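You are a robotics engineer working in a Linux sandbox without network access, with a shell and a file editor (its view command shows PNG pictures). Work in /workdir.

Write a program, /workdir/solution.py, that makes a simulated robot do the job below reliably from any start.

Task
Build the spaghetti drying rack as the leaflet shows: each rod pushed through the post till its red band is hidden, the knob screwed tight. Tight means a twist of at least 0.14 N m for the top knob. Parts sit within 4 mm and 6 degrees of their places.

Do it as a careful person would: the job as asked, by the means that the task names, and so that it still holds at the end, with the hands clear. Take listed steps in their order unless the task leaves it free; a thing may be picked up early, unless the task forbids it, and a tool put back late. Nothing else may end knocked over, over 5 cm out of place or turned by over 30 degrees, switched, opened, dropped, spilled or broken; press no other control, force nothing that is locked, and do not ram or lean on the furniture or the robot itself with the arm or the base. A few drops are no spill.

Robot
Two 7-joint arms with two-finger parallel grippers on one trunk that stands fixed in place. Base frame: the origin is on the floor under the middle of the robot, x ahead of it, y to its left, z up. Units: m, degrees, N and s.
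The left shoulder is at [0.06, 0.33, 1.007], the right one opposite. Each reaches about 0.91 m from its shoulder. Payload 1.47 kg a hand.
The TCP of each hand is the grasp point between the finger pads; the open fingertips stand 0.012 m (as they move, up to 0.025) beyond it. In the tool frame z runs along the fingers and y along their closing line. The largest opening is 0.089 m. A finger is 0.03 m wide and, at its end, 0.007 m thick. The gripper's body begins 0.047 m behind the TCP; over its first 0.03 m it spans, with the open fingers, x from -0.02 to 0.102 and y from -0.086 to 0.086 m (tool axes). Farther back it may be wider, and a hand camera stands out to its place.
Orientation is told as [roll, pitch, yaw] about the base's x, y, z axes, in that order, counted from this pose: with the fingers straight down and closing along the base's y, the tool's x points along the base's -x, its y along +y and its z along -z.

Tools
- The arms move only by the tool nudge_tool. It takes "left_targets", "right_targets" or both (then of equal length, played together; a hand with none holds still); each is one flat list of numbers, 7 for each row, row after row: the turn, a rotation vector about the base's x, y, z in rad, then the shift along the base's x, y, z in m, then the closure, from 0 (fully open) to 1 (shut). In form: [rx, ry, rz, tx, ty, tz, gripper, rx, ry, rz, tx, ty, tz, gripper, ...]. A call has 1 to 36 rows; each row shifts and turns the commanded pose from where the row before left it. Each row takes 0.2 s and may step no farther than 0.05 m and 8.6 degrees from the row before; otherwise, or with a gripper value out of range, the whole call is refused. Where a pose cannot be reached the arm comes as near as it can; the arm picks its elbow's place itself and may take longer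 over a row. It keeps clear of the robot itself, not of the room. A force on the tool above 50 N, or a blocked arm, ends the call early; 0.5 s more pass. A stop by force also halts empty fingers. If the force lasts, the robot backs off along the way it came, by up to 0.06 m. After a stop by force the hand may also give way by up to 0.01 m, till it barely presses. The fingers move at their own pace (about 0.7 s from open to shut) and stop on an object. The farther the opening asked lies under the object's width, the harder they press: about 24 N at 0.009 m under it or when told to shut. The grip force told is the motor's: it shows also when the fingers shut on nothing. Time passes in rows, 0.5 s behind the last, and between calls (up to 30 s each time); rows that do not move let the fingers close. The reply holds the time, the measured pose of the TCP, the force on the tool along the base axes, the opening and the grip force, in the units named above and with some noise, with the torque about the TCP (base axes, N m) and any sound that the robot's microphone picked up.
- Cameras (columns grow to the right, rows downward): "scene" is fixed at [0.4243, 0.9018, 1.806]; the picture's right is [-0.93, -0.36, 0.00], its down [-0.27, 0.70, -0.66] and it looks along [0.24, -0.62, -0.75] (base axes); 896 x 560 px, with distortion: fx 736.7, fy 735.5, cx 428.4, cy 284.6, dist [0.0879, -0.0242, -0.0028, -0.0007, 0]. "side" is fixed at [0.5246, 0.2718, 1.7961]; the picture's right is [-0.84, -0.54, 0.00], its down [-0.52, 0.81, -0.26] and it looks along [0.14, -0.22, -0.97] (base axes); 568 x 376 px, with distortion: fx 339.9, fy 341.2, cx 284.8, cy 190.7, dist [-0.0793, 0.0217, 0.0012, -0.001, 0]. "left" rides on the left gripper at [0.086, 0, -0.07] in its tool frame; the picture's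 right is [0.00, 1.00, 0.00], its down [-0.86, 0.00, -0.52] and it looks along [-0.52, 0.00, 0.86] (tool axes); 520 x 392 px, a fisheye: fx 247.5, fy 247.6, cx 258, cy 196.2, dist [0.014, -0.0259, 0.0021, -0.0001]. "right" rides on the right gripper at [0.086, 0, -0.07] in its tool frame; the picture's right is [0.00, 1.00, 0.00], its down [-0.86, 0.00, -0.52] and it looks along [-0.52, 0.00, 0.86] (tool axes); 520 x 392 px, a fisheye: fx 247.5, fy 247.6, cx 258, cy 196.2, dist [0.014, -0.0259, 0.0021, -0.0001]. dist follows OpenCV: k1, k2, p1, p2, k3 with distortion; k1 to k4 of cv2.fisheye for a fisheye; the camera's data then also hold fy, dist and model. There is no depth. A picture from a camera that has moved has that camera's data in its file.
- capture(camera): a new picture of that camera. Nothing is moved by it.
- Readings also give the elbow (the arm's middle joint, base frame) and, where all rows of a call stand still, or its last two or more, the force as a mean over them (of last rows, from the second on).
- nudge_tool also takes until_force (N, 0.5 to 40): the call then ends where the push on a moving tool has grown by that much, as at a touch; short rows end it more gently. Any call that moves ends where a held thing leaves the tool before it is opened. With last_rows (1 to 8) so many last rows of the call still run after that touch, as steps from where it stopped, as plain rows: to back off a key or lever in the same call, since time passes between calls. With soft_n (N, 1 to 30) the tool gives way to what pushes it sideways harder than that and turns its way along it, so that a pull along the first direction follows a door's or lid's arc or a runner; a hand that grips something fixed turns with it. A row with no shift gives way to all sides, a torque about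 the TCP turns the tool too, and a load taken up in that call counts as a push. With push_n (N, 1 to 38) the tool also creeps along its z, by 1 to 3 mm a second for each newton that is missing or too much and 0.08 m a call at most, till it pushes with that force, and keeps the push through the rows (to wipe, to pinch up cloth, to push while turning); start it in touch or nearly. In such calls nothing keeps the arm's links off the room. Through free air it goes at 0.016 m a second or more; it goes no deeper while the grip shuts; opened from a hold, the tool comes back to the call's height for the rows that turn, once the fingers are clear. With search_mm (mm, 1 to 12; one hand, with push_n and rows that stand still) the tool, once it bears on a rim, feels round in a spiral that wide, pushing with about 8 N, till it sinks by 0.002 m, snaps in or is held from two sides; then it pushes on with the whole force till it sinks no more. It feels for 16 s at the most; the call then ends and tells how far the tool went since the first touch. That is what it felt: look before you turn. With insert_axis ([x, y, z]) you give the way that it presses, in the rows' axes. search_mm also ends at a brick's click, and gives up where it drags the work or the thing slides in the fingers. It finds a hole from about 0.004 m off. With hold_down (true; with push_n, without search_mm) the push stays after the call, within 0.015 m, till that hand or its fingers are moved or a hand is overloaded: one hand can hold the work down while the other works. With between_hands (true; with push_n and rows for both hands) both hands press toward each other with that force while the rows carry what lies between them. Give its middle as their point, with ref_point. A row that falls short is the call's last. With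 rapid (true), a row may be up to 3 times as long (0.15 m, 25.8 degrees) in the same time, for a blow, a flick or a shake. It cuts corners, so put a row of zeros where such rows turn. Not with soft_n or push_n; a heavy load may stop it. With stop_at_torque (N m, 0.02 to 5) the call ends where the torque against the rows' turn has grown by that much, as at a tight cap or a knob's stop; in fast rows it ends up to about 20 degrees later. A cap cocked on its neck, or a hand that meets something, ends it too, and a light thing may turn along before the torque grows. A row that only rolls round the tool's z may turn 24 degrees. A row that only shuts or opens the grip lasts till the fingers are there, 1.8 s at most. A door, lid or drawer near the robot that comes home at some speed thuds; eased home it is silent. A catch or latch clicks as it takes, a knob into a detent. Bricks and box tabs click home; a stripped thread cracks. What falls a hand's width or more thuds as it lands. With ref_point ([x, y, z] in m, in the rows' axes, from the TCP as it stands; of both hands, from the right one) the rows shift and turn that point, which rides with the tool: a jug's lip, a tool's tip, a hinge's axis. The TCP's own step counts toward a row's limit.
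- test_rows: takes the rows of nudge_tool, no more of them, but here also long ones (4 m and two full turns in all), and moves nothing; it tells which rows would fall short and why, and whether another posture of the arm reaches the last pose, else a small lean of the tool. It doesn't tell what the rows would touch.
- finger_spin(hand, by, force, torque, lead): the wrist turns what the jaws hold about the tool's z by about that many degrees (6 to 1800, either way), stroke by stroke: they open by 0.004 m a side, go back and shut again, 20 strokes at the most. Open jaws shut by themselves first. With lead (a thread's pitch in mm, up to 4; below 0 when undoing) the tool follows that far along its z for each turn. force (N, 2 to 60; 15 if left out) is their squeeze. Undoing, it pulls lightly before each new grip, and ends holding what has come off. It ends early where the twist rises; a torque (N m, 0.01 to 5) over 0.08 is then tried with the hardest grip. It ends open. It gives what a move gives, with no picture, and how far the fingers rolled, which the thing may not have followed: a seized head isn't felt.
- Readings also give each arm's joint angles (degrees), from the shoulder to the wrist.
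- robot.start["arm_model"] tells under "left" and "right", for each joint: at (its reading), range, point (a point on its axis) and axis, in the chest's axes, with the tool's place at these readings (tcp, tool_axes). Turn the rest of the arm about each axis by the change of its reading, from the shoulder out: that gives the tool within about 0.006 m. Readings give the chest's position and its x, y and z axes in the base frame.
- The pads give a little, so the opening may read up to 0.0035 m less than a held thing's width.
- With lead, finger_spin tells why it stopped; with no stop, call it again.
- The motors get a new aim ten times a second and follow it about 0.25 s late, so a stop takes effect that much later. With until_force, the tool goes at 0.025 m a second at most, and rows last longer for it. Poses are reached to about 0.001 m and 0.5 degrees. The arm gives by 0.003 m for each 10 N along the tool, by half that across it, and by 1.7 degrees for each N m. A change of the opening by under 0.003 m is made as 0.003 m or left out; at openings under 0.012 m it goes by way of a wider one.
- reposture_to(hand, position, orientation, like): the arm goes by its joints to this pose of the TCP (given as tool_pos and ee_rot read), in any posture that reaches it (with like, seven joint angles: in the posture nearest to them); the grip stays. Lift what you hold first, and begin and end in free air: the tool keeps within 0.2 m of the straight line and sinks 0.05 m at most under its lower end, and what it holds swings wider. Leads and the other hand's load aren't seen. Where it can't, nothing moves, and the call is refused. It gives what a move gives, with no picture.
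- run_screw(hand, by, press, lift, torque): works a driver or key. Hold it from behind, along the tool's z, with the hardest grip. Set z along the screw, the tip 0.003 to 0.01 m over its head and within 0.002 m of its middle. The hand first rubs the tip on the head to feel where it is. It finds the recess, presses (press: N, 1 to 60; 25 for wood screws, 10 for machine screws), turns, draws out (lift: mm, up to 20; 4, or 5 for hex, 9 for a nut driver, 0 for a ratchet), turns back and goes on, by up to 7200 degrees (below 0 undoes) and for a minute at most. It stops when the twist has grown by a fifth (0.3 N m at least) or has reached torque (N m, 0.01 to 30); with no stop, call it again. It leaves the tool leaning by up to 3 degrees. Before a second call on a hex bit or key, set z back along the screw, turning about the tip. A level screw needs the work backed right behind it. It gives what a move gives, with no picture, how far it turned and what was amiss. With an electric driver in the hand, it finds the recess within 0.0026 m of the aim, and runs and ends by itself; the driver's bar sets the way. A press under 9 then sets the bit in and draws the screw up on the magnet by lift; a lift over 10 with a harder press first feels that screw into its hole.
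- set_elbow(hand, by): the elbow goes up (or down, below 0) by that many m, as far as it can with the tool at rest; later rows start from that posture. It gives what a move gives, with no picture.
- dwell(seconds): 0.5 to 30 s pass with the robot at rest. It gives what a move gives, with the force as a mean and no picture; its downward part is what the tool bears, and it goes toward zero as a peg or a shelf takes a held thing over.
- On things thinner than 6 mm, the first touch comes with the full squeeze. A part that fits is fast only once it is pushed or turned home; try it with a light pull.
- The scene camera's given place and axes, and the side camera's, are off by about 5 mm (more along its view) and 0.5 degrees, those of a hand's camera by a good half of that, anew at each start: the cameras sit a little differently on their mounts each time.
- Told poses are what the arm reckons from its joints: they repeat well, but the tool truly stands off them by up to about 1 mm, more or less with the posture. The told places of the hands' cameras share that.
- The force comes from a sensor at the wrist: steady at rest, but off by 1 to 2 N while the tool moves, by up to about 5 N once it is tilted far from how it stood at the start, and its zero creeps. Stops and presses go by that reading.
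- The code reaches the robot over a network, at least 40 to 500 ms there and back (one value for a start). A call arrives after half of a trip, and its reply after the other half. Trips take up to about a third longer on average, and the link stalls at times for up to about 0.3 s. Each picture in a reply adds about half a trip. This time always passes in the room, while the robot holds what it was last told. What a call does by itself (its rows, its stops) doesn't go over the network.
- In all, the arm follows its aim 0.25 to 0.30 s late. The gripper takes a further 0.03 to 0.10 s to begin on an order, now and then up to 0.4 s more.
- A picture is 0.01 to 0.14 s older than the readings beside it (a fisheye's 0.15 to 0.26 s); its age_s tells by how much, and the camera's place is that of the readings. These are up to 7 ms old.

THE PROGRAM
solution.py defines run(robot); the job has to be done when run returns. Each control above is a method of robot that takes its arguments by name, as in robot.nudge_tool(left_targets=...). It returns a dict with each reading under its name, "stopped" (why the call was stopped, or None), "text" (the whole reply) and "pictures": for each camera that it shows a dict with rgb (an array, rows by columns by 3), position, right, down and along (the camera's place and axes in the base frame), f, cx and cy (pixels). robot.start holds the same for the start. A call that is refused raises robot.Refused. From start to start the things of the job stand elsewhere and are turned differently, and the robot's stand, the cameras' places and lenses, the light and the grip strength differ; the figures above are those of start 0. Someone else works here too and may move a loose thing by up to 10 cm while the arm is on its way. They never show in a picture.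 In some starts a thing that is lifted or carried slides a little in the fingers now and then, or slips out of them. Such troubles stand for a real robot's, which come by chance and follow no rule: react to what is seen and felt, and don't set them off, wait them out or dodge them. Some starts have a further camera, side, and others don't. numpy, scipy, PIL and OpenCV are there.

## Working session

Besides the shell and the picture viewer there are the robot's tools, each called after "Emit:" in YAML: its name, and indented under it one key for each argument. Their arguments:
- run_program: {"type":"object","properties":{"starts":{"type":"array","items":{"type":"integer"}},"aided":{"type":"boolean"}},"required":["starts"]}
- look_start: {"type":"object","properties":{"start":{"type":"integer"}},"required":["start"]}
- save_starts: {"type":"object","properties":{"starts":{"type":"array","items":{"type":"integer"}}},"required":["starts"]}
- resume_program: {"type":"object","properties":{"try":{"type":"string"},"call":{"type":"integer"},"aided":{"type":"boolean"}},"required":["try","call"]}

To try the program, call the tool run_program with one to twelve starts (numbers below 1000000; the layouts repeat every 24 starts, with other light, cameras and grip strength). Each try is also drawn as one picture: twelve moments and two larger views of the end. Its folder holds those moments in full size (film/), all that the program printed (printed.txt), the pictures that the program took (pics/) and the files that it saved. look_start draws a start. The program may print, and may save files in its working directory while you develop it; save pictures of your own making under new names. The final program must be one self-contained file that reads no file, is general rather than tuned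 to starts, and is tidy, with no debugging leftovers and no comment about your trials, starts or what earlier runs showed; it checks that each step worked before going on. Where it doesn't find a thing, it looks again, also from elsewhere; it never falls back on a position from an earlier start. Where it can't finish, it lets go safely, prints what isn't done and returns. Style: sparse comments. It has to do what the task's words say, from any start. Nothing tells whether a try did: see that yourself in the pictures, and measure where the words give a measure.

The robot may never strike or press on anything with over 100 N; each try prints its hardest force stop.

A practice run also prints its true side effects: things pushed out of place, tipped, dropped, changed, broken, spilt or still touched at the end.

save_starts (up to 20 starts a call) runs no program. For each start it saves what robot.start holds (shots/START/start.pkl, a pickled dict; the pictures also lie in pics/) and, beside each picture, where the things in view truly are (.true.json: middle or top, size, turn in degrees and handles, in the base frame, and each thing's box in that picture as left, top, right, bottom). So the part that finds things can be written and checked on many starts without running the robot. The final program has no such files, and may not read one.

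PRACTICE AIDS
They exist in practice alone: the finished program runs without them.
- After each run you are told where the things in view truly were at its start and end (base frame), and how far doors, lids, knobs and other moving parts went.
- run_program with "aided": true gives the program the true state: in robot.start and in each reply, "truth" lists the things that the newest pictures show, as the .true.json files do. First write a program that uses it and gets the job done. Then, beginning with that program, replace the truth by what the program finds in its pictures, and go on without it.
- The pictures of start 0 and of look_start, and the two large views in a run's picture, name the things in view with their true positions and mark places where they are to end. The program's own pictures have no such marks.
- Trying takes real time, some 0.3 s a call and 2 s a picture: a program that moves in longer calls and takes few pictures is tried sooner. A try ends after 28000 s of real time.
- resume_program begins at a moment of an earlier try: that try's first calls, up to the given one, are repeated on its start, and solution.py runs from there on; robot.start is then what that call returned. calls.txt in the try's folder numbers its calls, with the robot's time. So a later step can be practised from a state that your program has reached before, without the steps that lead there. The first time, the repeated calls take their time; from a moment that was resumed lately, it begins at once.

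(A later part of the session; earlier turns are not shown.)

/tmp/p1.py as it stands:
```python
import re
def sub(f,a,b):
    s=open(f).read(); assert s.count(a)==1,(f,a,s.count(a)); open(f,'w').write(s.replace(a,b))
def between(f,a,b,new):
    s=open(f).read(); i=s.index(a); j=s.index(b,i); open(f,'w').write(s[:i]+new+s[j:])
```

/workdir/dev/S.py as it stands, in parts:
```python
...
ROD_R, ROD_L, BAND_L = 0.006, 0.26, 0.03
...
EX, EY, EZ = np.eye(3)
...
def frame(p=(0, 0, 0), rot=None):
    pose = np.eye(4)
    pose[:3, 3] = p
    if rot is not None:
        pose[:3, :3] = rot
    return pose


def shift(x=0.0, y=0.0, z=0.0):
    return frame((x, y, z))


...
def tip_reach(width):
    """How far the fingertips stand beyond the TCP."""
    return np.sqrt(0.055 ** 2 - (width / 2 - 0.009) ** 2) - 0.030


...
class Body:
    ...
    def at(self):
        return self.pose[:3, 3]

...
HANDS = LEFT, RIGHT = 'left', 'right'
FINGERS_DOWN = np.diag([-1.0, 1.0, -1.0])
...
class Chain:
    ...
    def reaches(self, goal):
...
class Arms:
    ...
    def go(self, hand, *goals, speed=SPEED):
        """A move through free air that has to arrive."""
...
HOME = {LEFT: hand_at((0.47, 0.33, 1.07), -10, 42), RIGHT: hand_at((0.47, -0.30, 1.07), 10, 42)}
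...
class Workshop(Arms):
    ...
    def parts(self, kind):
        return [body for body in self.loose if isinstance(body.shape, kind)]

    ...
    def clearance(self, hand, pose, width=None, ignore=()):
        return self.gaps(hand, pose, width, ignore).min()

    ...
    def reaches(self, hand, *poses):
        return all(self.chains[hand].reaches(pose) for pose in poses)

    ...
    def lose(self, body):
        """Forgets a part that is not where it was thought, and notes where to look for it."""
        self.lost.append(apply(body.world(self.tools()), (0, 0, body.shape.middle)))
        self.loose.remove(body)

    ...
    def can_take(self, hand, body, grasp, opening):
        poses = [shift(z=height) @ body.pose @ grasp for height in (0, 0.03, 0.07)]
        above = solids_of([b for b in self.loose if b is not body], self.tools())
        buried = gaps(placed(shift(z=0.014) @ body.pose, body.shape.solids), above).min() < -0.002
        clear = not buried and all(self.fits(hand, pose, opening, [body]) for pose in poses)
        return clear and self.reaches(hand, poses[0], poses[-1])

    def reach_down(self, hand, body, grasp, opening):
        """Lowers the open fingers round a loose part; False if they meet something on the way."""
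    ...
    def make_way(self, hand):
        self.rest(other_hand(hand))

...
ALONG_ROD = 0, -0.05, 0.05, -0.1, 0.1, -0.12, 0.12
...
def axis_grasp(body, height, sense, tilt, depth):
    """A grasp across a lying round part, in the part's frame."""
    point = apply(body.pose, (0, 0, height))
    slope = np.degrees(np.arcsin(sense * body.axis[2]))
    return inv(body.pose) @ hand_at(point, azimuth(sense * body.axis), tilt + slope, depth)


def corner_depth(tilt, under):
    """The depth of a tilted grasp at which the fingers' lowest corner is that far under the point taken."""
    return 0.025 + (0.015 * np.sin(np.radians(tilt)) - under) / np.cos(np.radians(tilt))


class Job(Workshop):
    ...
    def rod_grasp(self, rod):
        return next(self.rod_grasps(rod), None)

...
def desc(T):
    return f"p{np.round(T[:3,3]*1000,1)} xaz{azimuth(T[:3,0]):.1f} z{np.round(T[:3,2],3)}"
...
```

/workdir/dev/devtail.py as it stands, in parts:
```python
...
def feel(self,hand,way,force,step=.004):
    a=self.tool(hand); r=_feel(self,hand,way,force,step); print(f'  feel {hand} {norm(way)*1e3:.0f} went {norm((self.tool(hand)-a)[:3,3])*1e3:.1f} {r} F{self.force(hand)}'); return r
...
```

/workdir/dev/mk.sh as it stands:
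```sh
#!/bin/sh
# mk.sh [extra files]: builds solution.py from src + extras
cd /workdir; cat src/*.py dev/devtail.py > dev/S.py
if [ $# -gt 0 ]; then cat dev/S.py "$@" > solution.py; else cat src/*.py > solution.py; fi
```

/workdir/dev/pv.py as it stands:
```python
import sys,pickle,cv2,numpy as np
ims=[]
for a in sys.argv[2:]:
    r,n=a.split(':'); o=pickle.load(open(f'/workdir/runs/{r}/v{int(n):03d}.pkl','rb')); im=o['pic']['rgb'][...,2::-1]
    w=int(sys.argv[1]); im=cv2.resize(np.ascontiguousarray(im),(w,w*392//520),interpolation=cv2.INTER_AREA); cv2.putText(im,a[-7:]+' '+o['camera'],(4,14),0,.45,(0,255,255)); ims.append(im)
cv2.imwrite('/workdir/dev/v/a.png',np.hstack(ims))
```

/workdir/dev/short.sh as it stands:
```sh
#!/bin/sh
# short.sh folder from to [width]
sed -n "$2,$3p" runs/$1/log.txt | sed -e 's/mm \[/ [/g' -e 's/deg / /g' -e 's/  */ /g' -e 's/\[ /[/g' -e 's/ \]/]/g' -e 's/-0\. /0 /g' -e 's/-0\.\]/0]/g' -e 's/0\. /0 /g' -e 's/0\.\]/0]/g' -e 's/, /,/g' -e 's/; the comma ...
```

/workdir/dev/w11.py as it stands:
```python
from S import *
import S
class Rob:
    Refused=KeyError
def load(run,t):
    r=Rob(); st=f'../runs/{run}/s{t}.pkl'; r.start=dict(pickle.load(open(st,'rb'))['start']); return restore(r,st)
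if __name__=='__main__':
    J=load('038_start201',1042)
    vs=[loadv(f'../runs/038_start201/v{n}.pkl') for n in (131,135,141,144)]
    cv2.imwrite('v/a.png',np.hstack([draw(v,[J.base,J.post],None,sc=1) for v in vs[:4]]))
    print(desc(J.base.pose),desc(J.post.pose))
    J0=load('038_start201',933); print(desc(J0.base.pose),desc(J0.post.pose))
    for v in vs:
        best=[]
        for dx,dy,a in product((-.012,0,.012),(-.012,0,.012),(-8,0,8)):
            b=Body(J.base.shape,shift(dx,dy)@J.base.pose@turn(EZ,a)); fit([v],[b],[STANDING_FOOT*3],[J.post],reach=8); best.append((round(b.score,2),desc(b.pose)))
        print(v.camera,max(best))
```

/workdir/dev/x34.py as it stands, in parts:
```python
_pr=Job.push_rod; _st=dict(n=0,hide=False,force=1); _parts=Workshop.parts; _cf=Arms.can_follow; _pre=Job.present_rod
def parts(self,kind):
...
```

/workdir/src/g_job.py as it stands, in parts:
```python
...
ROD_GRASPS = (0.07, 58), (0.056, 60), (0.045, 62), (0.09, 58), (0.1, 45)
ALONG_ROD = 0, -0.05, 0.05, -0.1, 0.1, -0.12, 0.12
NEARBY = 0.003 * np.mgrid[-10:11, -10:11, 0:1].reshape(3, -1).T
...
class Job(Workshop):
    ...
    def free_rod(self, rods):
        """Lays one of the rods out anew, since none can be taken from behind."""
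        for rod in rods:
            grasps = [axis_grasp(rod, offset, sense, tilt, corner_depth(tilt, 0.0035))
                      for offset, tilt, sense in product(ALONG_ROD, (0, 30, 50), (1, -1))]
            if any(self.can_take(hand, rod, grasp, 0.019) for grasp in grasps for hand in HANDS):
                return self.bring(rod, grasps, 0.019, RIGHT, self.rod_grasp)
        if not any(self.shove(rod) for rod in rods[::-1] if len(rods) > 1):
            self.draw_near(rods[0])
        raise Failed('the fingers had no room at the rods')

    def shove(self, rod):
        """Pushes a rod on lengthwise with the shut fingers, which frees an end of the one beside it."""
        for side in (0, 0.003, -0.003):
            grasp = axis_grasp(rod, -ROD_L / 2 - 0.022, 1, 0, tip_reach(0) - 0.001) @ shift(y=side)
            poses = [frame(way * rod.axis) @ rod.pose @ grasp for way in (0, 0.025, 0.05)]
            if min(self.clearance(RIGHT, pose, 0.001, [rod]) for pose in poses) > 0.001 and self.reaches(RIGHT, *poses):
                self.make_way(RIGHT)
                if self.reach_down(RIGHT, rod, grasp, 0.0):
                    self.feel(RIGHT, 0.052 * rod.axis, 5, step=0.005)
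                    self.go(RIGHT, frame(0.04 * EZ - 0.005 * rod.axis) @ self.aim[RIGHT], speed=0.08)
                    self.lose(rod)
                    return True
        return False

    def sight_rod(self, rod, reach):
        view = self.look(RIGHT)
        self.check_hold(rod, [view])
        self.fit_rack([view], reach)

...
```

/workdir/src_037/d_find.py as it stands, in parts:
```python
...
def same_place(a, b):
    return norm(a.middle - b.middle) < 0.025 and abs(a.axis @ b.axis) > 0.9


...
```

```bash
cd /workdir/dev && cat > w15.py <<'E'
from w11 import *
J=load('041_start154',390)
for h in HANDS:
    J.reading[h+'_tool_pos']=HOME[h][:3,3]; J.reading[h+'_ee_rot']=Rotation.from_matrix(HOME[h][:3,:3]@FINGERS_DOWN).as_euler('xyz',degrees=True)
for rod in sorted(J.parts(Rod),key=lambda r:-r.at[1])[:2]:
    print(desc(rod.pose),J.rod_grasp(rod) is not None)
    print([(offset,tilt,sense,hand) for offset in ALONG_ROD for tilt in (0, 30, 50) for sense in (1, -1) for hand in HANDS if J.can_take(hand,rod,axis_grasp(rod, offset, sense, tilt, corner_depth(tilt, 0.0035)),.019)])
    for side in (0, 0.003, -0.003):
        grasp = axis_grasp(rod, -ROD_L / 2 - 0.022, 1, 0, tip_reach(0) - 0.001) @ shift(y=side)
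        poses = [frame(way * rod.axis) @ rod.pose @ grasp for way in (0, 0.025, 0.05)]
        print(side,[round(J.clearance(RIGHT, pose, 0.001, [rod]),4) for pose in poses],J.reaches(RIGHT,*poses),desc(poses[0]))
E
python3 w15.py; grep -n "right_width\|width" ../runs/041_start154/calls.txt | head -3; sed -n 186,200p ../runs/041_start154/calls.txt | cut -c1-200; python3 pv.py 500 041_start154:55 041_start154:56 041_start154:57
```

```text
p[ 646.6 -229.4  772.5] xaz101.9 z[ 0.979  0.206 -0.005] False
[(-0.12, 50, 1, 'left'), (-0.12, 50, 1, 'right')]
0 [np.float64(0.0038), np.float64(0.0038), np.float64(0.0038)] True p[ 497.9 -260.6  796.5] xaz11.9 z[-0.005 -0.001 -1.   ]
0.003 [np.float64(0.0025), np.float64(0.0024), np.float64(0.0024)] True p[ 498.6 -263.6  796.5] xaz11.9 z[-0.005 -0.001 -1.   ]
-0.003 [np.float64(0.0053), np.float64(0.0053), np.float64(0.0053)] True p[ 497.3 -257.7  796.5] xaz11.9 z[-0.005 -0.001 -1.   ]
p[ 643.3 -245.6  765.7] xaz101.4 z[ 0.98   0.198 -0.   ] False
[(-0.12, 50, 1, 'left'), (-0.12, 50, 1, 'right')]
0 [np.float64(0.0126), np.float64(0.0017), np.float64(0.0017)] True p[ 494.3 -275.7  789. ] xaz11.4 z[-0. -0. -1.]
0.003 [np.float64(0.0124), np.float64(0.0047), np.float64(0.0047)] True p[ 494.9 -278.6  789. ] xaz11.4 z[-0. -0. -1.]
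-0.003 [np.float64(0.0154), np.float64(-0.0013), np.float64(-0.0013)] True p[ 493.7 -272.7  789. ] xaz11.4 z[-0. -0. -1.]
186 212.3 s nudge_tool
187 213.7 s nudge_tool
188 215.2 s nudge_tool
189 219.3 s nudge_tool
190 220.6 s nudge_tool
191 221.6 s nudge_tool
192 221.8 s test_rows
193 224.8 s nudge_tool
194 225.2 s capture
195 225.7 s capture
196 226.1 s test_rows
197 230.4 s nudge_tool
198 232.8 s nudge_tool
199 237.4 s reposture_to
200 237.6 s test_rows
```

View /workdir/dev/v/a.png

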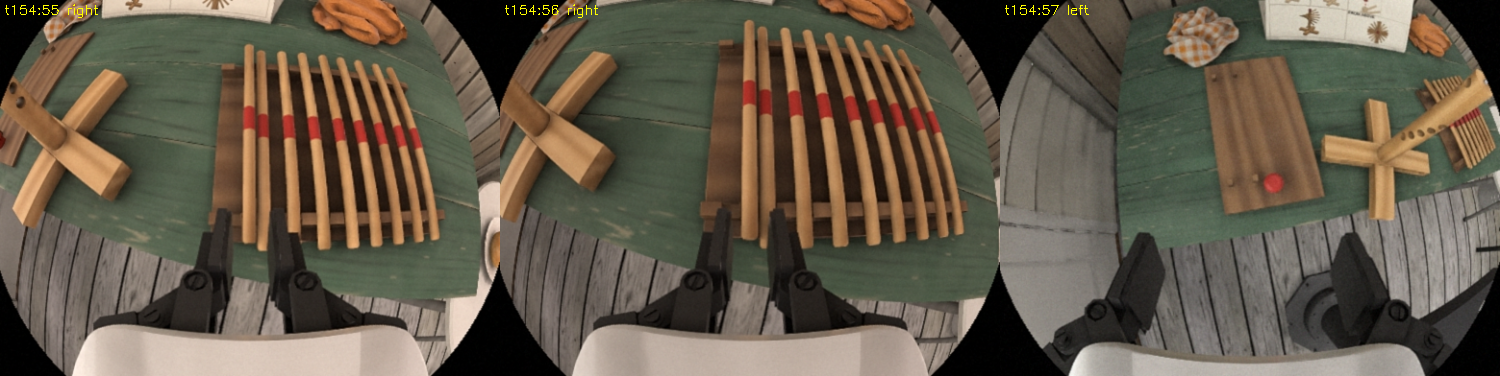

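```bash
cd /workdir && python3 - <<'E'
exec(open('/tmp/p1.py').read())
sub('src/g_job.py','ALONG_ROD = 0, -0.05, 0.05, -0.1, 0.1, -0.12, 0.12','ALONG_ROD = 0, -0.05, 0.05, -0.1, 0.1')
E
sed -i "s/force=1)/force=0)/" dev/x34.py; sh dev/mk.sh dev/x34.py; python3 -c "import ast;ast.parse(open('solution.py').read())"
```

```text
(no output)
```

Emit:
run_program:
  starts: [133,154,145]
  aided: true

```text
start 133: the program ran to its end; ended at 495 s after 330 calls; force stops 0; side effects: none; picture: runs/042_start133/film.png
truly, at the start (base frame, m): lower foot middle [0.732, 0.181, 0.754], turned -94.0 degrees; upper foot middle [0.788, 0.399, 0.762], turned 16.0 degrees; rack post middle [0.701, 0.521, 0.766], turned -90.0 degrees; drying rod middle [0.718, -0.002, 0.766], turned 3.0 degrees; drying rod middle [0.719, -0.031, 0.766], turned 3.0 degrees; drying rod middle [0.721, -0.06, 0.766], turned 3.0 degrees; drying rod middle [0.722, -0.089, 0.766], turned 3.0 degrees; drying rod middle [0.724, -0.119, 0.766], turned 3.0 degrees; drying rod middle [0.725, -0.146, 0.766], turned 3.0 degrees; drying rod middle [0.727, -0.175, 0.766], turned 3.0 degrees; drying rod middle [0.728, -0.206, 0.766], turned 3.0 degrees; drying rod middle [0.73, -0.233, 0.766], turned 3.0 degrees; top knob middle [0.54, 0.41, 0.766], turned -80.0 degrees; tumbler middle [0.416, -0.664, 0.674], turned 180.0 degrees
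truly, at the end (base frame, m): lower foot middle [0.607, 0.192, 0.754], turned 143.0 degrees; upper foot middle [0.607, 0.192, 0.754], turned -126.0 degrees; rack post middle [0.607, 0.192, 0.903], turned 142.0 degrees; drying rod middle [0.755, -0.021, 0.772], turned -1.0 degrees; drying rod middle [0.762, -0.035, 0.766], turned -1.0 degrees; drying rod middle [0.606, 0.191, 0.866], turned 60.0 degrees; drying rod middle [0.607, 0.192, 0.887], turned 82.0 degrees; drying rod middle [0.736, -0.123, 0.766], turned -1.0 degrees; drying rod middle [0.735, -0.15, 0.766], turned -1.0 degrees; drying rod middle [0.735, -0.18, 0.766], turned -1.0 degrees; drying rod middle [0.734, -0.21, 0.766], turned -1.0 degrees; drying rod middle [0.734, -0.238, 0.766], turned -1.0 degrees; top knob middle [0.54, 0.41, 0.766], turned -80.0 degrees; post board middle [0.7, 0.47, 0.751], turned -90.0 degrees
The rack is built and the knob is tight.

start 154: the program ran to its end; ended at 515 s after 349 calls; force stops 0; side effects: none; picture: runs/042_start154/film.png
truly, at the start (base frame, m): lower foot middle [0.732, 0.002, 0.754], turned -90.0 degrees; upper foot middle [0.732, 0.225, 0.762], turned 0.0 degrees; rack post middle [0.701, 0.321, 0.766], turned -90.0 degrees; drying rod middle [0.638, -0.217, 0.766], turned 11.0 degrees; drying rod middle [0.644, -0.245, 0.766], turned 11.0 degrees; drying rod middle [0.649, -0.274, 0.766], turned 11.0 degrees; drying rod middle [0.655, -0.302, 0.766], turned 11.0 degrees; drying rod middle [0.661, -0.332, 0.766], turned 11.0 degrees; drying rod middle [0.667, -0.359, 0.766], turned 11.0 degrees; drying rod middle [0.672, -0.387, 0.766], turned 11.0 degrees; drying rod middle [0.678, -0.417, 0.766], turned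 11.0 degrees; drying rod middle [0.684, -0.444, 0.766], turned 11.0 degrees; top knob middle [0.567, 0.27, 0.766], turned -83.0 degrees; rod board middle [0.661, -0.331, 0.753], turned -79.0 degrees
truly, at the end (base frame, m): lower foot middle [0.587, 0.03, 0.754], turned -36.0 degrees; upper foot middle [0.587, 0.03, 0.754], turned -126.0 degrees; rack post middle [0.587, 0.03, 0.904], turned 142.0 degrees; drying rod middle [0.587, 0.031, 0.866], turned 61.0 degrees; drying rod middle [0.587, 0.03, 0.887], turned 83.0 degrees; drying rod middle [0.649, -0.273, 0.766], turned 11.0 degrees; drying rod middle [0.655, -0.302, 0.766], turned 11.0 degrees; drying rod middle [0.661, -0.331, 0.766], turned 11.0 degrees; drying rod middle [0.667, -0.359, 0.766], turned 11.0 degrees; drying rod middle [0.672, -0.387, 0.766], turned 11.0 degrees; drying rod middle [0.678, -0.417, 0.766], turned 11.0 degrees; drying rod middle [0.684, -0.444, 0.766], turned 11.0 degrees; top knob middle [0.567, 0.27, 0.766], turned -83.0 degrees; rod board middle [0.661, -0.331, 0.753], turned -79.0 degrees; post board middle [0.7, 0.27, 0.751], turned -90.0 degrees
The rack is built and the knob is tight.

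start 145: the program ran to its end; ended at 893 s after 642 calls; force stops 0; side effects: none; picture: runs/042_start145/film.png
truly, at the start (base frame, m): lower foot middle [0.726, 0.092, 0.754], turned -91.0 degrees; upper foot middle [0.761, 0.287, 0.762], turned -11.0 degrees; rack post middle [0.701, 0.421, 0.766], turned -90.0 degrees; drying rod middle [0.72, -0.084, 0.766], turned -3.0 degrees; drying rod middle [0.719, -0.113, 0.766], turned -3.0 degrees; drying rod middle [0.717, -0.142, 0.766], turned -3.0 degrees; drying rod middle [0.716, -0.171, 0.766], turned -3.0 degrees; drying rod middle [0.715, -0.201, 0.766], turned -3.0 degrees; drying rod middle [0.713, -0.229, 0.766], turned -3.0 degrees; drying rod middle [0.712, -0.258, 0.766], turned -3.0 degrees; drying rod middle [0.711, -0.288, 0.766], turned -3.0 degrees; drying rod middle [0.709, -0.316, 0.766], turned -3.0 degrees; top knob middle [0.551, 0.281, 0.766], turned 70.0 degrees; rod board middle [0.715, -0.201, 0.753], turned -93.0 degrees; post board middle [0.7, 0.37, 0.751], turned -90.0 degrees
truly, at the end (base frame, m): lower foot middle [0.598, 0.11, 0.754], turned -37.0 degrees; upper foot middle [0.598, 0.11, 0.754], turned -126.0 degrees; rack post middle [0.598, 0.11, 0.903], turned 142.0 degrees; drying rod middle [0.768, -0.112, 0.772], turned -9.0 degrees; drying rod middle [0.774, -0.128, 0.766], turned -9.0 degrees; drying rod middle [0.599, 0.111, 0.866], turned 62.0 degrees; drying rod middle [0.598, 0.111, 0.887], turned 83.0 degrees; drying rod middle [0.735, -0.211, 0.766], turned -9.0 degrees; drying rod middle [0.731, -0.238, 0.766], turned -9.0 degrees; drying rod middle [0.726, -0.267, 0.766], turned -9.0 degrees; drying rod middle [0.722,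 -0.296, 0.766], turned -9.0 degrees; drying rod middle [0.717, -0.324, 0.766], turned -9.0 degrees; top knob middle [0.621, 0.508, 0.758], turned 66.0 degrees; post board middle [0.7, 0.37, 0.751], turned -90.0 degrees; rod board middle [0.735, -0.21, 0.753], turned -99.0 degrees
The rack is built and the knob is tight.
```

```bash
cd /workdir; for s in 133 154 145; do echo == $s; grep -n -i "trouble\|shove\|bring\|truth\|STEP rod\|feel right 52" runs/042_start$s/log.txt | cut -c1-260; done
```

```text
== 133
35:STEP rod 1 209.0 call 94
43:   truth [('drying rod', [0.719, -0.017, 0.772], 3.0, 11), ('drying rod', [0.719, -0.03, 0.766], 3.0, 9), ('drying rod', [0.721, -0.059, 0.766], 3.0, 9), ('drying rod', [0.722, -0.088, 0.766], 3.0, 9), ('drying rod', [0.724, -0.119, 0.766], 3.0, 9), ('dryin
61:  feel right 52 went 45.4 True F[0.1 0.3 0.4]
62:  shove [ 0.72  -0.031  0.765] True
63:Trouble with rod 1: the fingers had no room at the rods.
67:STEP rod 1 344.8 call 168
91:STEP rod 2 419.8 call 208
113:STEP rod 3 481.4 call 243
== 154
11:Trouble with the lower foot: the lower foot is not where it was.
46:STEP rod 1 284.4 call 123
51:Trouble with rod 1: the right hand did not arrive (stopped in row 6 (right hand): the held thing left the tool; the commanded pose is now the measured one).
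55:STEP rod 1 318.6 call 145
87:STEP rod 2 432.2 call 204
111:STEP rod 3 500.9 call 241
== 145
20:Trouble with the lower foot: the lower foot is not where it was.
27:Trouble with the lower foot: the left hand did not arrive (stopped in row 6 (left hand): the held thing left the tool; the commanded pose is now the measured one).
36:Trouble with the lower foot: the left hand did not arrive (stopped in row 13 (left hand): the held thing left the tool; the commanded pose is now the measured one).
69:STEP rod 1 490.2 call 213
77:   truth [('drying rod', [0.72, -0.1, 0.772], -3.0, 11), ('drying rod', [0.719, -0.113, 0.766], -3.0, 10), ('drying rod', [0.717, -0.142, 0.766], -3.0, 10), ('drying rod', [0.716, -0.171, 0.766], -3.0, 10), ('drying rod', [0.715, -0.201, 0.766], -3.0, 9), (
93:  feel right 52 went 34.3 True F[ 0.3  0.  -0.6]
94:  shove [ 0.716 -0.112  0.762] True
95:Trouble with rod 1: the fingers had no room at the rods.
99:STEP rod 1 628.1 call 285
107:  feel right 52 went 30.0 True F[-0.5 -0.3 -0.4]
108:  shove [ 0.746 -0.115  0.765] True
109:Trouble with rod 1: the fingers had no room at the rods.
113:STEP rod 1 732.2 call 328
134:STEP rod 2 812.4 call 365
157:STEP rod 3 878.9 call 403
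```

View /workdir/runs/042_start145/film.png

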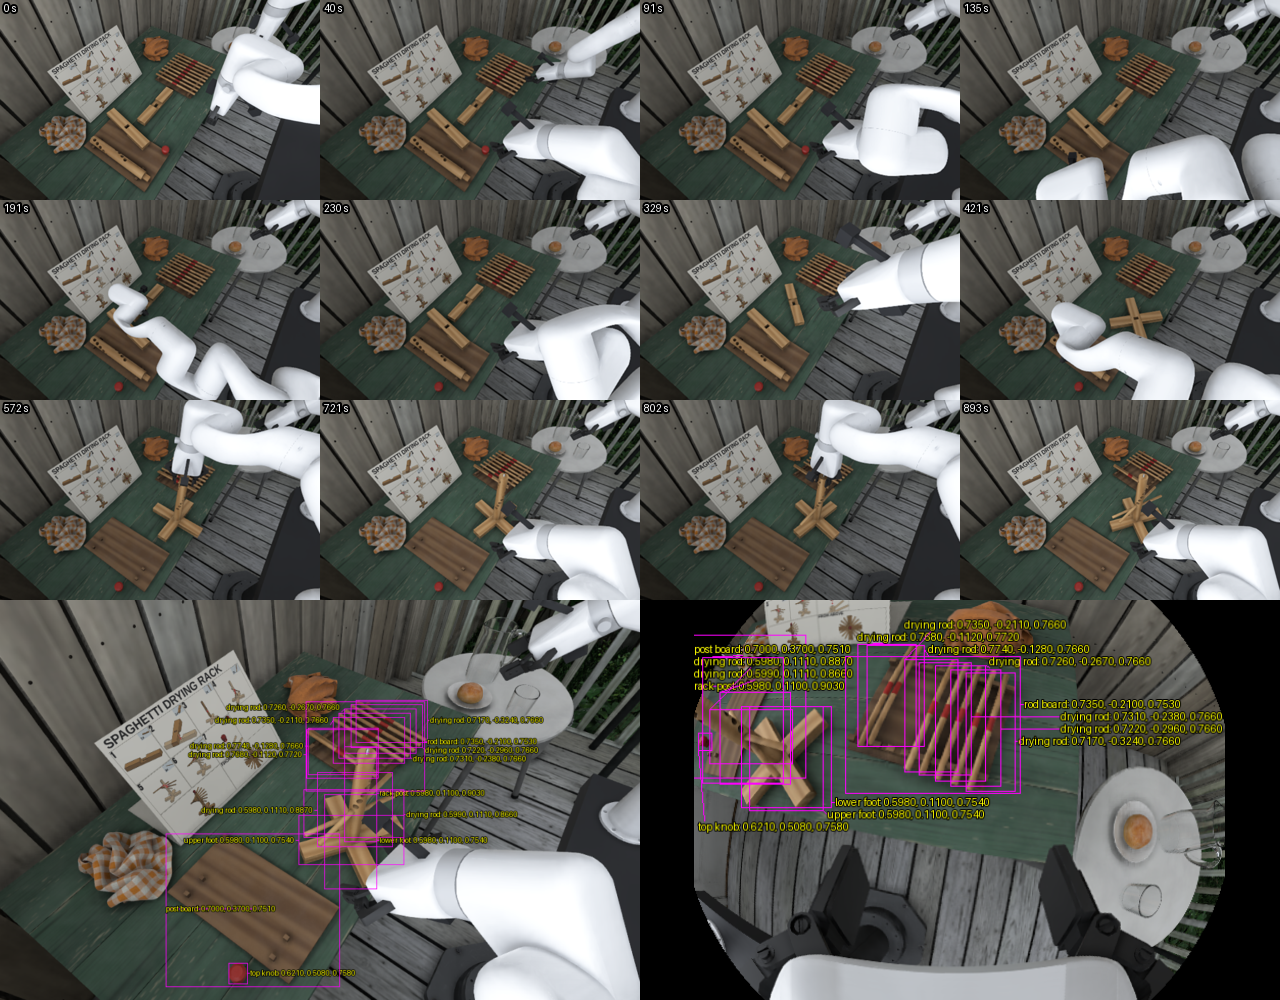

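```bash
cd /workdir && sh dev/short.sh 042_start133 56 69 200; echo; sh dev/short.sh 042_start145 88 115 200; grep -n "def feel" -A22 src/e_arm.py; ls runs/042_start133/s*.pkl
```

```text
 spin -16 lift 0.0 -> -10; hand 85
 feel left 60 went 59.8 False F[-0.9 -0.3 0.1]
 v48 refit rod 0.87 [0.4 -0.6 -0.2] [-0.1 0 0] err [1,-1,-1]
 v49 refit rod 0.78 [0.1 -0.4 -0.2] [0 0 0] err [1,-1,-1]
 feel right 30 went 30.6 False F[0 0.4 0.5]
 feel right 52 went 45.4 True F[0.1 0.3 0.4]
 shove [0.72 -0.031 0.765] True
Trouble with rod 1: the fingers had no room at the rods.
 v52 rack 0.95 [0.6 0.6 0] [0 0 0.1] err [2,-1,-1]; 0.85 [0.2 0.6 -0.4] [0 -0.1 0.9] err [2,-1,-1]; tilt 0.0
 band 0
 v54 survey [('fee',0.95,[2,-1,-1]),('pos',0.85,[2,-1,-1]),('rod',0.71,[-8,0,1]),('rod',0.65,[-12,1,0]),('kno',0.82,[2,-1,0])] rods 11
STEP rod 1 344.8 call 168
 cand ['p[737.5 -93.6 766.3] xaz89.1 z[1. -0.015 -0.002]','p[728.3 -123.9 766.5] xaz89.2 z[1. -0.013 0]','p[736.5 -151.6 766.5] xaz89.1 z[1. -0.016 -0.002]','p[735.8 -210.9 766.6] xaz89.1 z[1. -0.015 
 v55 rack 0.90 [-1. -0.7 0] [0 0 -0.1] err [1,-1,-1]; 0.86 [-0.6 -0.2 -0.1] [-0.1 0 -1.] err [1,-1,-1]; tilt 0.1

 spin -25 lift 0.0 -> -14; hand 87
 feel left 60 went 59.3 False F[-0.4 0.2 0.2]
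 v85 refit rod 0.73 [0.1 -0.5 -0.8] [-0.1 0 0] err [-1,1,-1]
 v86 refit rod 0.79 [-0.2 -2.4 -1.2] [-0.3 0 0] err [-3,1,-4]
 feel right 30 went 30.2 False F[-0.3 -0.7 -1.3]
 feel right 52 went 34.3 True F[0.3 0 -0.6]
 shove [0.716 -0.112 0.762] True
Trouble with rod 1: the fingers had no room at the rods.
 v89 rack 0.93 [-3.1 0.4 -0.2] [0 0 0.8] err [0,1,-1]; 0.84 [-3.3 0.9 -0.8] [0.3 -0.4 2.3] err [0,1,-1]; tilt 0.1
 band 0
 v91 survey [('fee',0.93,[0,1,-1]),('pos',0.84,[0,1,-1]),('kno',0.87,[2,2,0])] rods 9
STEP rod 1 628.1 call 285
 cand ['p[740.4 -100.1 772.5] xaz-93.7 z[-0.998 0.064 0.004]','p[746.6 -115.2 765.8] xaz-93.8 z[-0.998 0.067 0]']
 v92 rack 0.95 [-0.5 -1.4 0] [0 0 -0.1] err [1,2,-1]; 0.87 [-0.7 -0.7 0.6] [0.1 0.2 -0.3] err [1,2,0]; tilt 0.2
 v93 rack 0.97 [0.2 0.4 0] [0 0 0] err [1,2,-1]; 0.86 [0.4 -0.1 0] [-0.1 -0.1 0.3] err [1,2,0]; tilt 0.2
 feel left 60 went 59.5 False F[-0.9 0.2 0.4]
 v94 refit rod 0.84 [-0.4 -0.5 -0.2] [0 -0.3 0] err [-1,0,-1]
 v95 refit rod 0.81 [0.1 -0.5 -0.2] [0.1 0 0] err [-1,1,-1]
 feel right 30 went 31.2 False F[-0.1 -0.4 -0.7]
 feel right 52 went 30.0 True F[-0.5 -0.3 -0.4]
 shove [0.746 -0.115 0.765] True
Trouble with rod 1: the fingers had no room at the rods.
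 v98 rack 0.94 [0.2 1.1 -0.1] [0 0 0.1] err [0,1,-1]; 0.83 [0.2 1. -0.3] [0.2 0.1 0.6] err [0,2,-1]; tilt 0.2
 band 0
 v104 survey [('fee',0.94,[0,1,-1]),('pos',0.83,[0,2,-1]),('kno',0.86,[1,2,1]),('rod',0.79,[-1,1,1])] rods 9
STEP rod 1 732.2 call 328
 cand ['p[721. -296.2 766.5] xaz-99.0 z[-0.988 0.156 0.002]','p[716.5 -323.5 766.7] xaz-99.0 z[-0.988 0.156 0.001]','p[725.9 -266.2 766.4] xaz-98.9 z[-0.988 0.155 0.004]','p[734.6 -210.4 766.5] xaz-99
 v105 rack 0.95 [-0.4 -1.4 0] [0 0 -0.1] err [1,2,-1]; 0.88 [-0.6 -0.4 0.3] [0 0 -0.7] err [1,2,0]; tilt 0.2
159:    def feel(self, hand, way, force, step=0.004):
160-        """Moves along way until a touch; True if there was one."""
161-        n = int(np.ceil(norm(way) / step))
162-        poses = [frame(np.asarray(way) * i / n) @ self.aim[hand] for i in range(1, n + 1)]
163-        return not self.play(hand, poses, until_force=force)
164-
165-    def push_to(self, hand, miss):
166-        """Shifts the hand until miss(), the shift that is still wanted, has all but gone."""
167-        for _ in range(4):
168-            if norm(miss()) > 0.0006 and self.feel(hand, miss(), 15, step=0.005):
169-                return
170-
171-    def grip(self, hand, width=0.0):
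172-        self.closure[hand] = float(np.clip(1 - width / OPEN, 0, 1))
173-        self.play(hand, [self.aim[hand]])
174-        return self.width(hand)
175-
176-    def repose(self, hand, goal):
177-        """Goes to the goal by the joints, in a posture far from their ends; False if there is no such way."""
178-        angles = Rotation.from_matrix(goal[:3, :3] @ FINGERS_DOWN).as_euler('xyz', degrees=True)
179-        for like in sorted(EASY_POSTURES, key=lambda joints: norm(joints - self.joints(hand))):
180-            try:
181-                self.call('reposture_to', hand=hand, position=goal[:3, 3].tolist(), orientation=angles.tolist(),
runs/042_start133/s127.pkl
runs/042_start133/s209.pkl
runs/042_start133/s345.pkl
runs/042_start133/s420.pkl
runs/042_start133/s481.pkl
runs/042_start133/s50.pkl
runs/042_start133/s99.pkl
```

```bash
cd /workdir && sed -n 756,890p src/g_job.py; grep -n "def same_place" -A10 src/d_find.py; grep -n "shove" dev/devtail.py; sh dev/short.sh 042_start133 68 68 900
```

```text
        knob = Body(Knob(), self.post.pose @ shift(z=POST_H + 0.003))
        fit(views, [knob], [give((2, 2, 5), (2, 2, 0.1))], self.bodies, reach=5)
        self.knob = self.add(knob) if knob.score > 0.5 else None

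    def survey(self, thorough):
        """Finds out afresh how far the rack is built and where the other parts lie."""
        views = [self.look(camera) for camera in (*HANDS, 'scene')]
        if self.base:
            self.find_rack(views)
        points = self.lost[-2:] + [np.array([0.68, y, 0]) for y in (0.3, -0.3) if thorough]
        for point in points:
            hand = LEFT if point[1] > 0 else RIGHT
            views += self.close_views(hand, np.array([min(point[0], 0.75), point[1], self.table]), 2, depth=0.2)
            self.go_home(hand)
        if self.base and isinstance(self.base.shape, LowerFoot):
            self.see_cross(views)
        elif self.base and not self.post:
            self.see_post(views)
        elif self.post and self.post.shape.filled < RODS:
            self.see_rod(views)
        elif self.post and not self.tight:
            self.approach(RIGHT, self.side_view())
            self.see_knob([self.look(RIGHT)])
            self.go_home(RIGHT)
        done = (self.base, self.base and isinstance(self.base.shape, Cross), self.post, self.knob)
        kinds = [kind for kind, built in zip((LowerFoot, UpperFoot, Post, Knob), done) if not built]
        self.loose, self.lost = self.parts((Rod, *kinds)), []
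        if self.loose:
            fit(views, self.loose, [resting_give(body) for body in self.loose], self.built)
        self.loose = [body for body in self.loose if body.score > 0.6]
        self.find_loose(views, [kind() for kind in kinds])
        for reach in (6, 3) if self.loose else ():
            fit(views, self.loose, [resting_give(body) for body in self.loose], self.built, reach)
        self.loose = [body for body in self.loose if body.score > 0.42]

    def sees_rack(self, views):
        try:
            self.fit_rack(views, reach=8)
        except Failed:
            return False
        return all(body.score > 0.35 for body in (self.base, self.post) if body)

    def find_rack(self, views):
        """Finds what is built again, also where it has been shifted or has come apart."""
        if self.sees_rack(views):
            return
        found = isinstance(self.base.shape, Cross) and find_bars(views, self.table, [self.base.shape], [])
        if found:
            turned = wrap(azimuth(found[0].axis) - azimuth(self.base.axis), 90 if self.post else 180)
            move = frame((found[0].at - self.base.at) * (1, 1, 0)) @ turn(EZ, turned, self.base.at)
            for body in self.built:
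                body.pose = move @ body.pose
            self.site = self.base.at
        if self.post:
            self.post.pose = upright(self.base.at + FOOT_H * EZ, azimuth(self.post.pose[:3, 0]))
        if self.sees_rack(views) or self.post and self.post.shape.filled:
            return
        self.base, self.post = self.base if found else None, None
        self.built = [self.base] if found else []

    def prepare(self):
        if self.bare is None:
            self.first_look()
        if not self.parts(Knob):
            self.survey(thorough=True)
        self.choose_site()

    def leaflet_step(self):
        if not self.base:
            return 'the lower foot', self.lay_lower_foot
        if isinstance(self.base.shape, LowerFoot):
            return 'the upper foot', self.cross_upper_foot
        if not self.post:
            return 'the post', self.stand_post
        if self.checks_due:
            return f'centring the rods up to rod {self.post.shape.filled}', self.centre_rods
        if self.post.shape.filled < RODS:
            return f'rod {self.post.shape.filled + 1}', self.push_rod
        if not self.knob:
            return 'the knob', self.set_knob
        return ('tightening the knob', self.tighten_knob) if not self.tight else (None, None)

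    def next_step(self):
        """The knob is readied while there is room for that, but put off as long as other parts hem it in."""
        if self.site is None:
            return 'finding the parts', self.prepare
        name, step = self.leaflet_step()
        chore = f'standing the knob up before {name}'
        awkward = any(knob.axis[2] < 0.7 or not self.handy(knob.at) for knob in self.parts(Knob))
        return (chore, self.ready_knob) if awkward and not self.rods_in() and self.tries[chore] < 3 else (name, step)

    def clear_hands(self):
        for hand in (RIGHT, LEFT):
            try:
                self.free_hand(hand)
            except self.mishaps as trouble:
                print(f'Clearing the hands: {trouble}.')

    def build(self):
        """Works through the leaflet; after a step that failed it frees the hands and looks again."""
        troubles = 0
        while True:
            name, step = self.next_step()
            self.tries[name] += 1
            if step is None or self.tries[name] > 10:
                return name
            try:
                step()
                troubles = 0
            except self.mishaps as trouble:
                print(f'Trouble with {name}: {trouble}.')
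                troubles += 1
                self.clear_hands()
                try:
                    if self.bare is not None:
                        self.survey(thorough=troubles > 1)
                except self.mishaps as trouble:
                    print(f'Looking again: {trouble}.')


def run(robot):
    job = Job(robot)
    try:
        left = job.build()
    finally:
        job.clear_hands()
    crooked = [k + 1 for k, off in enumerate(job.post.shape.rods if job.post else ()) if abs(off) > 0.003]
    if crooked:
        print(f'Not done: rods {crooked} are off centre.')
    if left:
        print(f'Not done: {left} and what follows it.')
    if not left and not crooked:
        print('The rack is built and the knob is tight.')
139:def same_place(a, b):
140-    return norm(a.middle - b.middle) < 0.025 and abs(a.axis @ b.axis) > 0.9
141-
142-
143-def find_rods(views, table, known, rods):
144-    """Finds loose rods other than those given."""
145-    rods, count = list(rods), len(rods)
146-    for view in views:
147-        colour = np.nan_to_num(top_down(view, table + 0.02, known))
148-        bands = bar_scores(redness(colour), BAND_L, 2 * ROD_R, 0.009)
149-        sticks = bar_scores(woodness(colour), ROD_L, 2 * ROD_R, 0.009)
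129:_sk=Job.seek_rack; _stp=Job.steady_post; _rr=Job.raise_rod; _sh=Job.shove; _sl=Job.slide_rod
139:    r=_sh(self,rod); print('  shove',np.round(rod.at,3),r); return r
142:Job.seek_rack=sk; Job.steady_post=stp; Job.raise_rod=rr; Job.shove=sh; Job.slide_rod=sl
 cand ['p[737.5 -93.6 766.3] xaz89.1 z[1. -0.015 -0.002]','p[728.3 -123.9 766.5] xaz89.2 z[1. -0.013 0]','p[736.5 -151.6 766.5] xaz89.1 z[1. -0.016 -0.002]','p[735.8 -210.9 766.6] xaz89.1 z[1. -0.015 -0.003]','p[736.3 -180.5 766.4] xaz89.2 z[1. -0.014 -0.003]','p[735.1 -238.5 766.7] xaz89.1 z[1. -0.016 0]','p[737.9 -64.6 766.2] xaz89.2 z[1. -0.015 -0.003]','p[736.9 -124. 766.4] xaz89.2 z[1. -0.014 -0.001]','p[755.1 -21.5 772.4] xaz89.1 z[1. -0.015 0]','p[763. -36.6 765.8] xaz89.2 z[1. -0.014 0]']
```

```bash
cd /workdir && sed -n 139,175p src/d_find.py; sed -n 136,142p dev/devtail.py; grep -n same_place src/*.py
```

```text
def same_place(a, b):
    return norm(a.middle - b.middle) < 0.025 and abs(a.axis @ b.axis) > 0.9


def find_rods(views, table, known, rods):
    """Finds loose rods other than those given."""
    rods, count = list(rods), len(rods)
    for view in views:
        colour = np.nan_to_num(top_down(view, table + 0.02, known))
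        bands = bar_scores(redness(colour), BAND_L, 2 * ROD_R, 0.009)
        sticks = bar_scores(woodness(colour), ROD_L, 2 * ROD_R, 0.009)
        for point, yaw in peaks(np.sqrt(np.clip(bands, 0, 1) * np.clip(sticks, 0, 1)), 0.03, 0.009, 14, 0.12):
            rod = Body(Rod(), lying(point + (table + 0.02) * EZ, yaw))
            fit([view], [rod], [give((5, 8, 5), (3, 3, 0.1))], known, reach=6)
            fit([view], [rod], [give((2, 4, 2), (2, 1, 0.1))], known, reach=2)
            sight = unit(rod.at - view.pose[:3, 3])
            if rod.score > 0.7 and all(norm(np.cross(other.at - rod.at, sight)) > 0.011 for other in rods):
                rods.append(rod)
    return rods[count:]


def band_offset(views, hole, known):
    """How far along the hole a rod's band is from the middle, going by the red that shows; 0 if none does."""
    places = np.arange(-ROD_L / 2, ROD_L / 2, 0.001)
    points, red = apply(hole, np.outer(places, EZ) + (ROD_R - 0.001) * EY), np.zeros(len(places), bool)
    for view in views:
        px = view.project(points)
        seen = view.inside(px) & ~hidden(points, view.pose[:3, 3], view.solids + solids_of(known, view.tools))
        red |= seen & (redness(view.sample(px[None])[0]) > 0.45)
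    runs = np.split(places, np.flatnonzero(np.diff(red)) + 1)[int(not red[0])::2]
    band = max(runs, key=len, default=())
    if len(band) < 2:
        return 0.0
    outer = band[abs(band).argmax()]
    return outer - np.sign(outer) * BAND_L / 2


def rr(self,o):
    _rr(self,o); print(f'  raise x{self.aim[RIGHT][0,3]:.2f} t{tilt_of(self.aim[RIGHT]):.0f}',self.joints(RIGHT).astype(int).tolist())
def sh(self,rod):
    r=_sh(self,rod); print('  shove',np.round(rod.at,3),r); return r
def sl(self,rod,idle):
    print(f'  lead {self.lead} seen {self.seen_lead():.1f}'); return _sl(self,rod,idle)
Job.seek_rack=sk; Job.steady_post=stp; Job.raise_rod=rr; Job.shove=sh; Job.slide_rod=sl
src/d_find.py:133:        taken = any(body.shape.name == other.shape.name or same_place(body, other) for other in found)
src/d_find.py:139:def same_place(a, b):
src/g_job.py:583:            self.loose = [body for body in self.loose if not same_place(body, rod)]
```

```bash
cd /workdir && python3 - <<'E'
exec(open('/tmp/p1.py').read())
sub('src/d_find.py','''def find_rods(views, table, known, rods):''','''def doubles(a, b):
    """Whether a is a poorer sighting of the same part as b."""
    return a.score < b.score and same_place(a, b) and norm(np.cross(a.middle - b.middle, b.axis)) < 0.005


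def find_rods(views, table, known, rods):''')
sub('src/g_job.py','''self.built, reach)
        self.loose = [body for body in self.loose if body.score > 0.42]
''','''self.built, reach)
        self.loose = [b for b in self.loose if b.score > 0.42 and not any(doubles(b, other) for other in self.loose)]
''')
sub('src/g_job.py','''        if not any(self.shove(rod) for rod in rods[::-1] if len(rods) > 1):
''','''        if len(rods) == 1 or not self.shove(rods):
''')
between('src/g_job.py','    def shove(self, rod):','    def sight_rod','''    def shove(self, rods):
        """Pushes a rod on lengthwise with the shut fingers, which frees an end of the one beside it."""
        def room(rod, grasp):
            poses = [frame(way * rod.axis) @ rod.pose @ grasp for way in (0, 0.018, 0.036)]
            return min(self.clearance(RIGHT, pose, 0.001, [rod]) for pose in poses) * self.reaches(RIGHT, *poses)

        ways = [(rod, axis_grasp(rod, -ROD_L / 2 - 0.022, 1, 0, tip_reach(0) - 0.001) @ shift(y=side))
                for rod in rods for side in (0, 0.005, -0.005)]
        rod, grasp = max(ways, key=lambda way: min(room(*way), 0.006))
        if room(rod, grasp) < 0.001:
            return False
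        self.make_way(RIGHT)
        if self.reach_down(RIGHT, rod, grasp, 0.0):
            self.feel(RIGHT, 0.036 * rod.axis, 4)
            self.go(RIGHT, frame(0.04 * EZ - 0.005 * rod.axis) @ self.aim[RIGHT], speed=0.08)
        self.lose(rod)
        return True

''')
sub('dev/devtail.py',"print('  shove',np.round(rod.at,3),r)","print('  shove',np.round(self.lost[-1:],3),r)")
E
sh dev/mk.sh dev/x34.py; cd dev; cat > w15.py <<'E'
from w11 import *
for run,t in (('041_start154',390),('038_start205',1076),('042_start145',628)):
    J=load(run,t)
    for h in HANDS:
        J.reading[h+'_tool_pos']=HOME[h][:3,3]; J.reading[h+'_ee_rot']=Rotation.from_matrix(HOME[h][:3,:3]@FINGERS_DOWN).as_euler('xyz',degrees=True)
    for rod in sorted(J.parts(Rod),key=lambda r:-r.at[1])[:2]:
        print(desc(rod.pose),J.rod_grasp(rod) is not None)
        print([(offset,tilt,sense,hand) for offset in ALONG_ROD for tilt in (0, 30, 50) for sense in (1, -1) for hand in HANDS if J.can_take(hand,rod,axis_grasp(rod, offset, sense, tilt, corner_depth(tilt, 0.0035)),.019)])
        for side in (0, 0.005, -0.005):
            grasp = axis_grasp(rod, -ROD_L / 2 - 0.022, 1, 0, tip_reach(0) - 0.001) @ shift(y=side)
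            poses = [frame(way * rod.axis) @ rod.pose @ grasp for way in (0, 0.018, 0.036)]
            print(side,[float(round(J.clearance(RIGHT, pose, 0.001, [rod]),4)) for pose in poses],J.reaches(RIGHT,*poses))
E
python3 w15.py
```

```text
p[ 646.6 -229.4  772.5] xaz101.9 z[ 0.979  0.206 -0.005] False
[]
0 [0.0038, 0.0038, 0.0038] True
0.005 [0.0025, 0.0014, 0.0014] True
-0.005 [0.0066, 0.0066, 0.0066] True
p[ 643.3 -245.6  765.7] xaz101.4 z[ 0.98   0.198 -0.   ] False
[]
0 [0.0126, 0.0017, 0.0017] True
0.005 [0.0105, 0.0065, 0.0065] True
-0.005 [0.0154, -0.0026, -0.0033] True
p[715.   -7.4 769.2] xaz96.1 z[ 0.994  0.106 -0.033] False
[(0.05, 30, 1, 'left'), (0.05, 30, 1, 'right'), (0.05, 50, 1, 'left'), (0.05, 50, 1, 'right'), (0.1, 30, 1, 'left'), (0.1, 30, 1, 'right'), (0.1, 50, 1, 'left'), (0.1, 50, 1, 'right')]
0 [0.0117, 0.0036, 0.0036] True
0.005 [0.0113, 0.0012, 0.0012] True
-0.005 [0.012, 0.0062, 0.0062] True
p[719.2 -28.8 765.6] xaz92.5 z[ 0.999  0.044 -0.003] False
[(0.05, 30, 1, 'left'), (0.05, 30, 1, 'right'), (0.1, 30, 1, 'left'), (0.1, 30, 1, 'right'), (0.1, 50, 1, 'left'), (0.1, 50, 1, 'right')]
0 [0.0063, 0.001, 0.001] True
0.005 [0.0066, 0.006, 0.006] True
-0.005 [0.0059, -0.004, -0.004] True
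p[ 740.4 -100.1  772.5] xaz-93.7 z[-0.998  0.064  0.004] False
[]
0 [0.0162, 0.0035, 0.0035] True
0.005 [0.0162, 0.0013, 0.0013] True
-0.005 [0.0162, 0.0074, 0.0074] True
p[ 746.6 -115.2  765.8] xaz-93.8 z[-0.998  0.067 -0.   ] False
[]
0 [0.0018, 0.0017, 0.0018] True
0.005 [0.0067, 0.0066, 0.0067] True
-0.005 [0.0018, -0.0033, -0.0032] True
```

```bash
cd /workdir/dev && python3 - <<'E'
import pickle,glob
from S import *
keys=[]
for r in ('042_start133','042_start154','042_start145','038_start205','038_start202'):
    f=sorted(glob.glob(f'../runs/{r}/s*.pkl'))[0]
    d=pickle.load(open(f,'rb'))['start']
    print(r,[k for k in d][:30] if r.endswith('133') else '',d.get('left_tool_pos'),d['arm_model']['left']['tcp'] if 'arm_model' in d else None)
E
head -5 ../runs/042_start133/log.txt | cut -c1-200; grep -n "def run" -A12 devtail.py
```

```text
042_start133 ['stopped', 'text', 'time_s', 'left_tool_pos', 'left_ee_rot', 'left_contact_force', 'left_wrist_torque', 'left_width', 'left_gripper_force', 'left_joint angles', 'left_elbow', 'right_tool_pos', 'right_ee_rot', 'right_contact_force', 'right_wrist_torque', 'right_width', 'right_gripper_force', 'right_joint angles', 'right_elbow', 'chest position', 'chest axes', 'arm_model'] [0.4159, 0.2023, 1.0927] [0.416, 0.2026, 0.0857]
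042_start154  [0.3741, 0.1166, 1.0945] [0.374, 0.1167, 0.0874]
042_start145  [0.4335, 0.1639, 1.0242] [0.4334, 0.1641, 0.0172]
038_start205  [0.4787, 0.334, 1.0432] [0.4785, 0.3341, 0.0364]
038_start202  [0.4956, 0.0811, 1.0527] [0.4955, 0.0813, 0.0458]
STEP finding the parts 0.0 call 0
  repose right True [-49, -15, 11, 111, 3, 83, 141] [39, -49, -33, 151, -41, 34, 23]
  repose left True [37, -20, -14, 115, -4, 83, -155] [38, -51, -37, 151, -41, 35, 18]
  knob_at 0.76 mid [0.541 0.41  0.765] axis [ 0.02 -0.01  1.  ]
  site [0.602 0.186 0.74 ] room 0.16658606
74:def run(robot):
75-    log=open('log.txt','w'); pr=builtins.print; g=globals()
76-    g['print']=lambda *a,**k:(pr(*a,**k,file=log),log.flush())
77-    t=time.time()
78-    try: _run(robot)
79-    except Exception: print(traceback.format_exc()[-900:])
80-    print('real',round(time.time()-t)); 
81-    pr(open('log.txt').read().strip().split('\n')[-2][:200])
82-_ns=Job.next_step; _bo=band_offset; _sp=Job.spin_rack; _ka=knob_at; _dn=Workshop.draw_near; _so=stud_offset; _mr=Job.measure_rods; _gh=Workshop.go_home; _rp=Arms.repose; _cr=Job.centre_rod; _br=Job.bring; _tr=threaded_rods
83-def pack(b): return b and (type(b.shape).__name__, getattr(b.shape,'rods',None), getattr(b.shape,'seated',None), b.pose, b.hand)
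84-def unpack(t): return t and Body(Post(t[1],t[2]) if t[0]=='Post' else globals()[t[0]](), t[3], t[4])
85-KEEP='mounts aim closure came_from table table_edge bare site tight checks_due lift lead lost'.split()
86-def ns(self):
```

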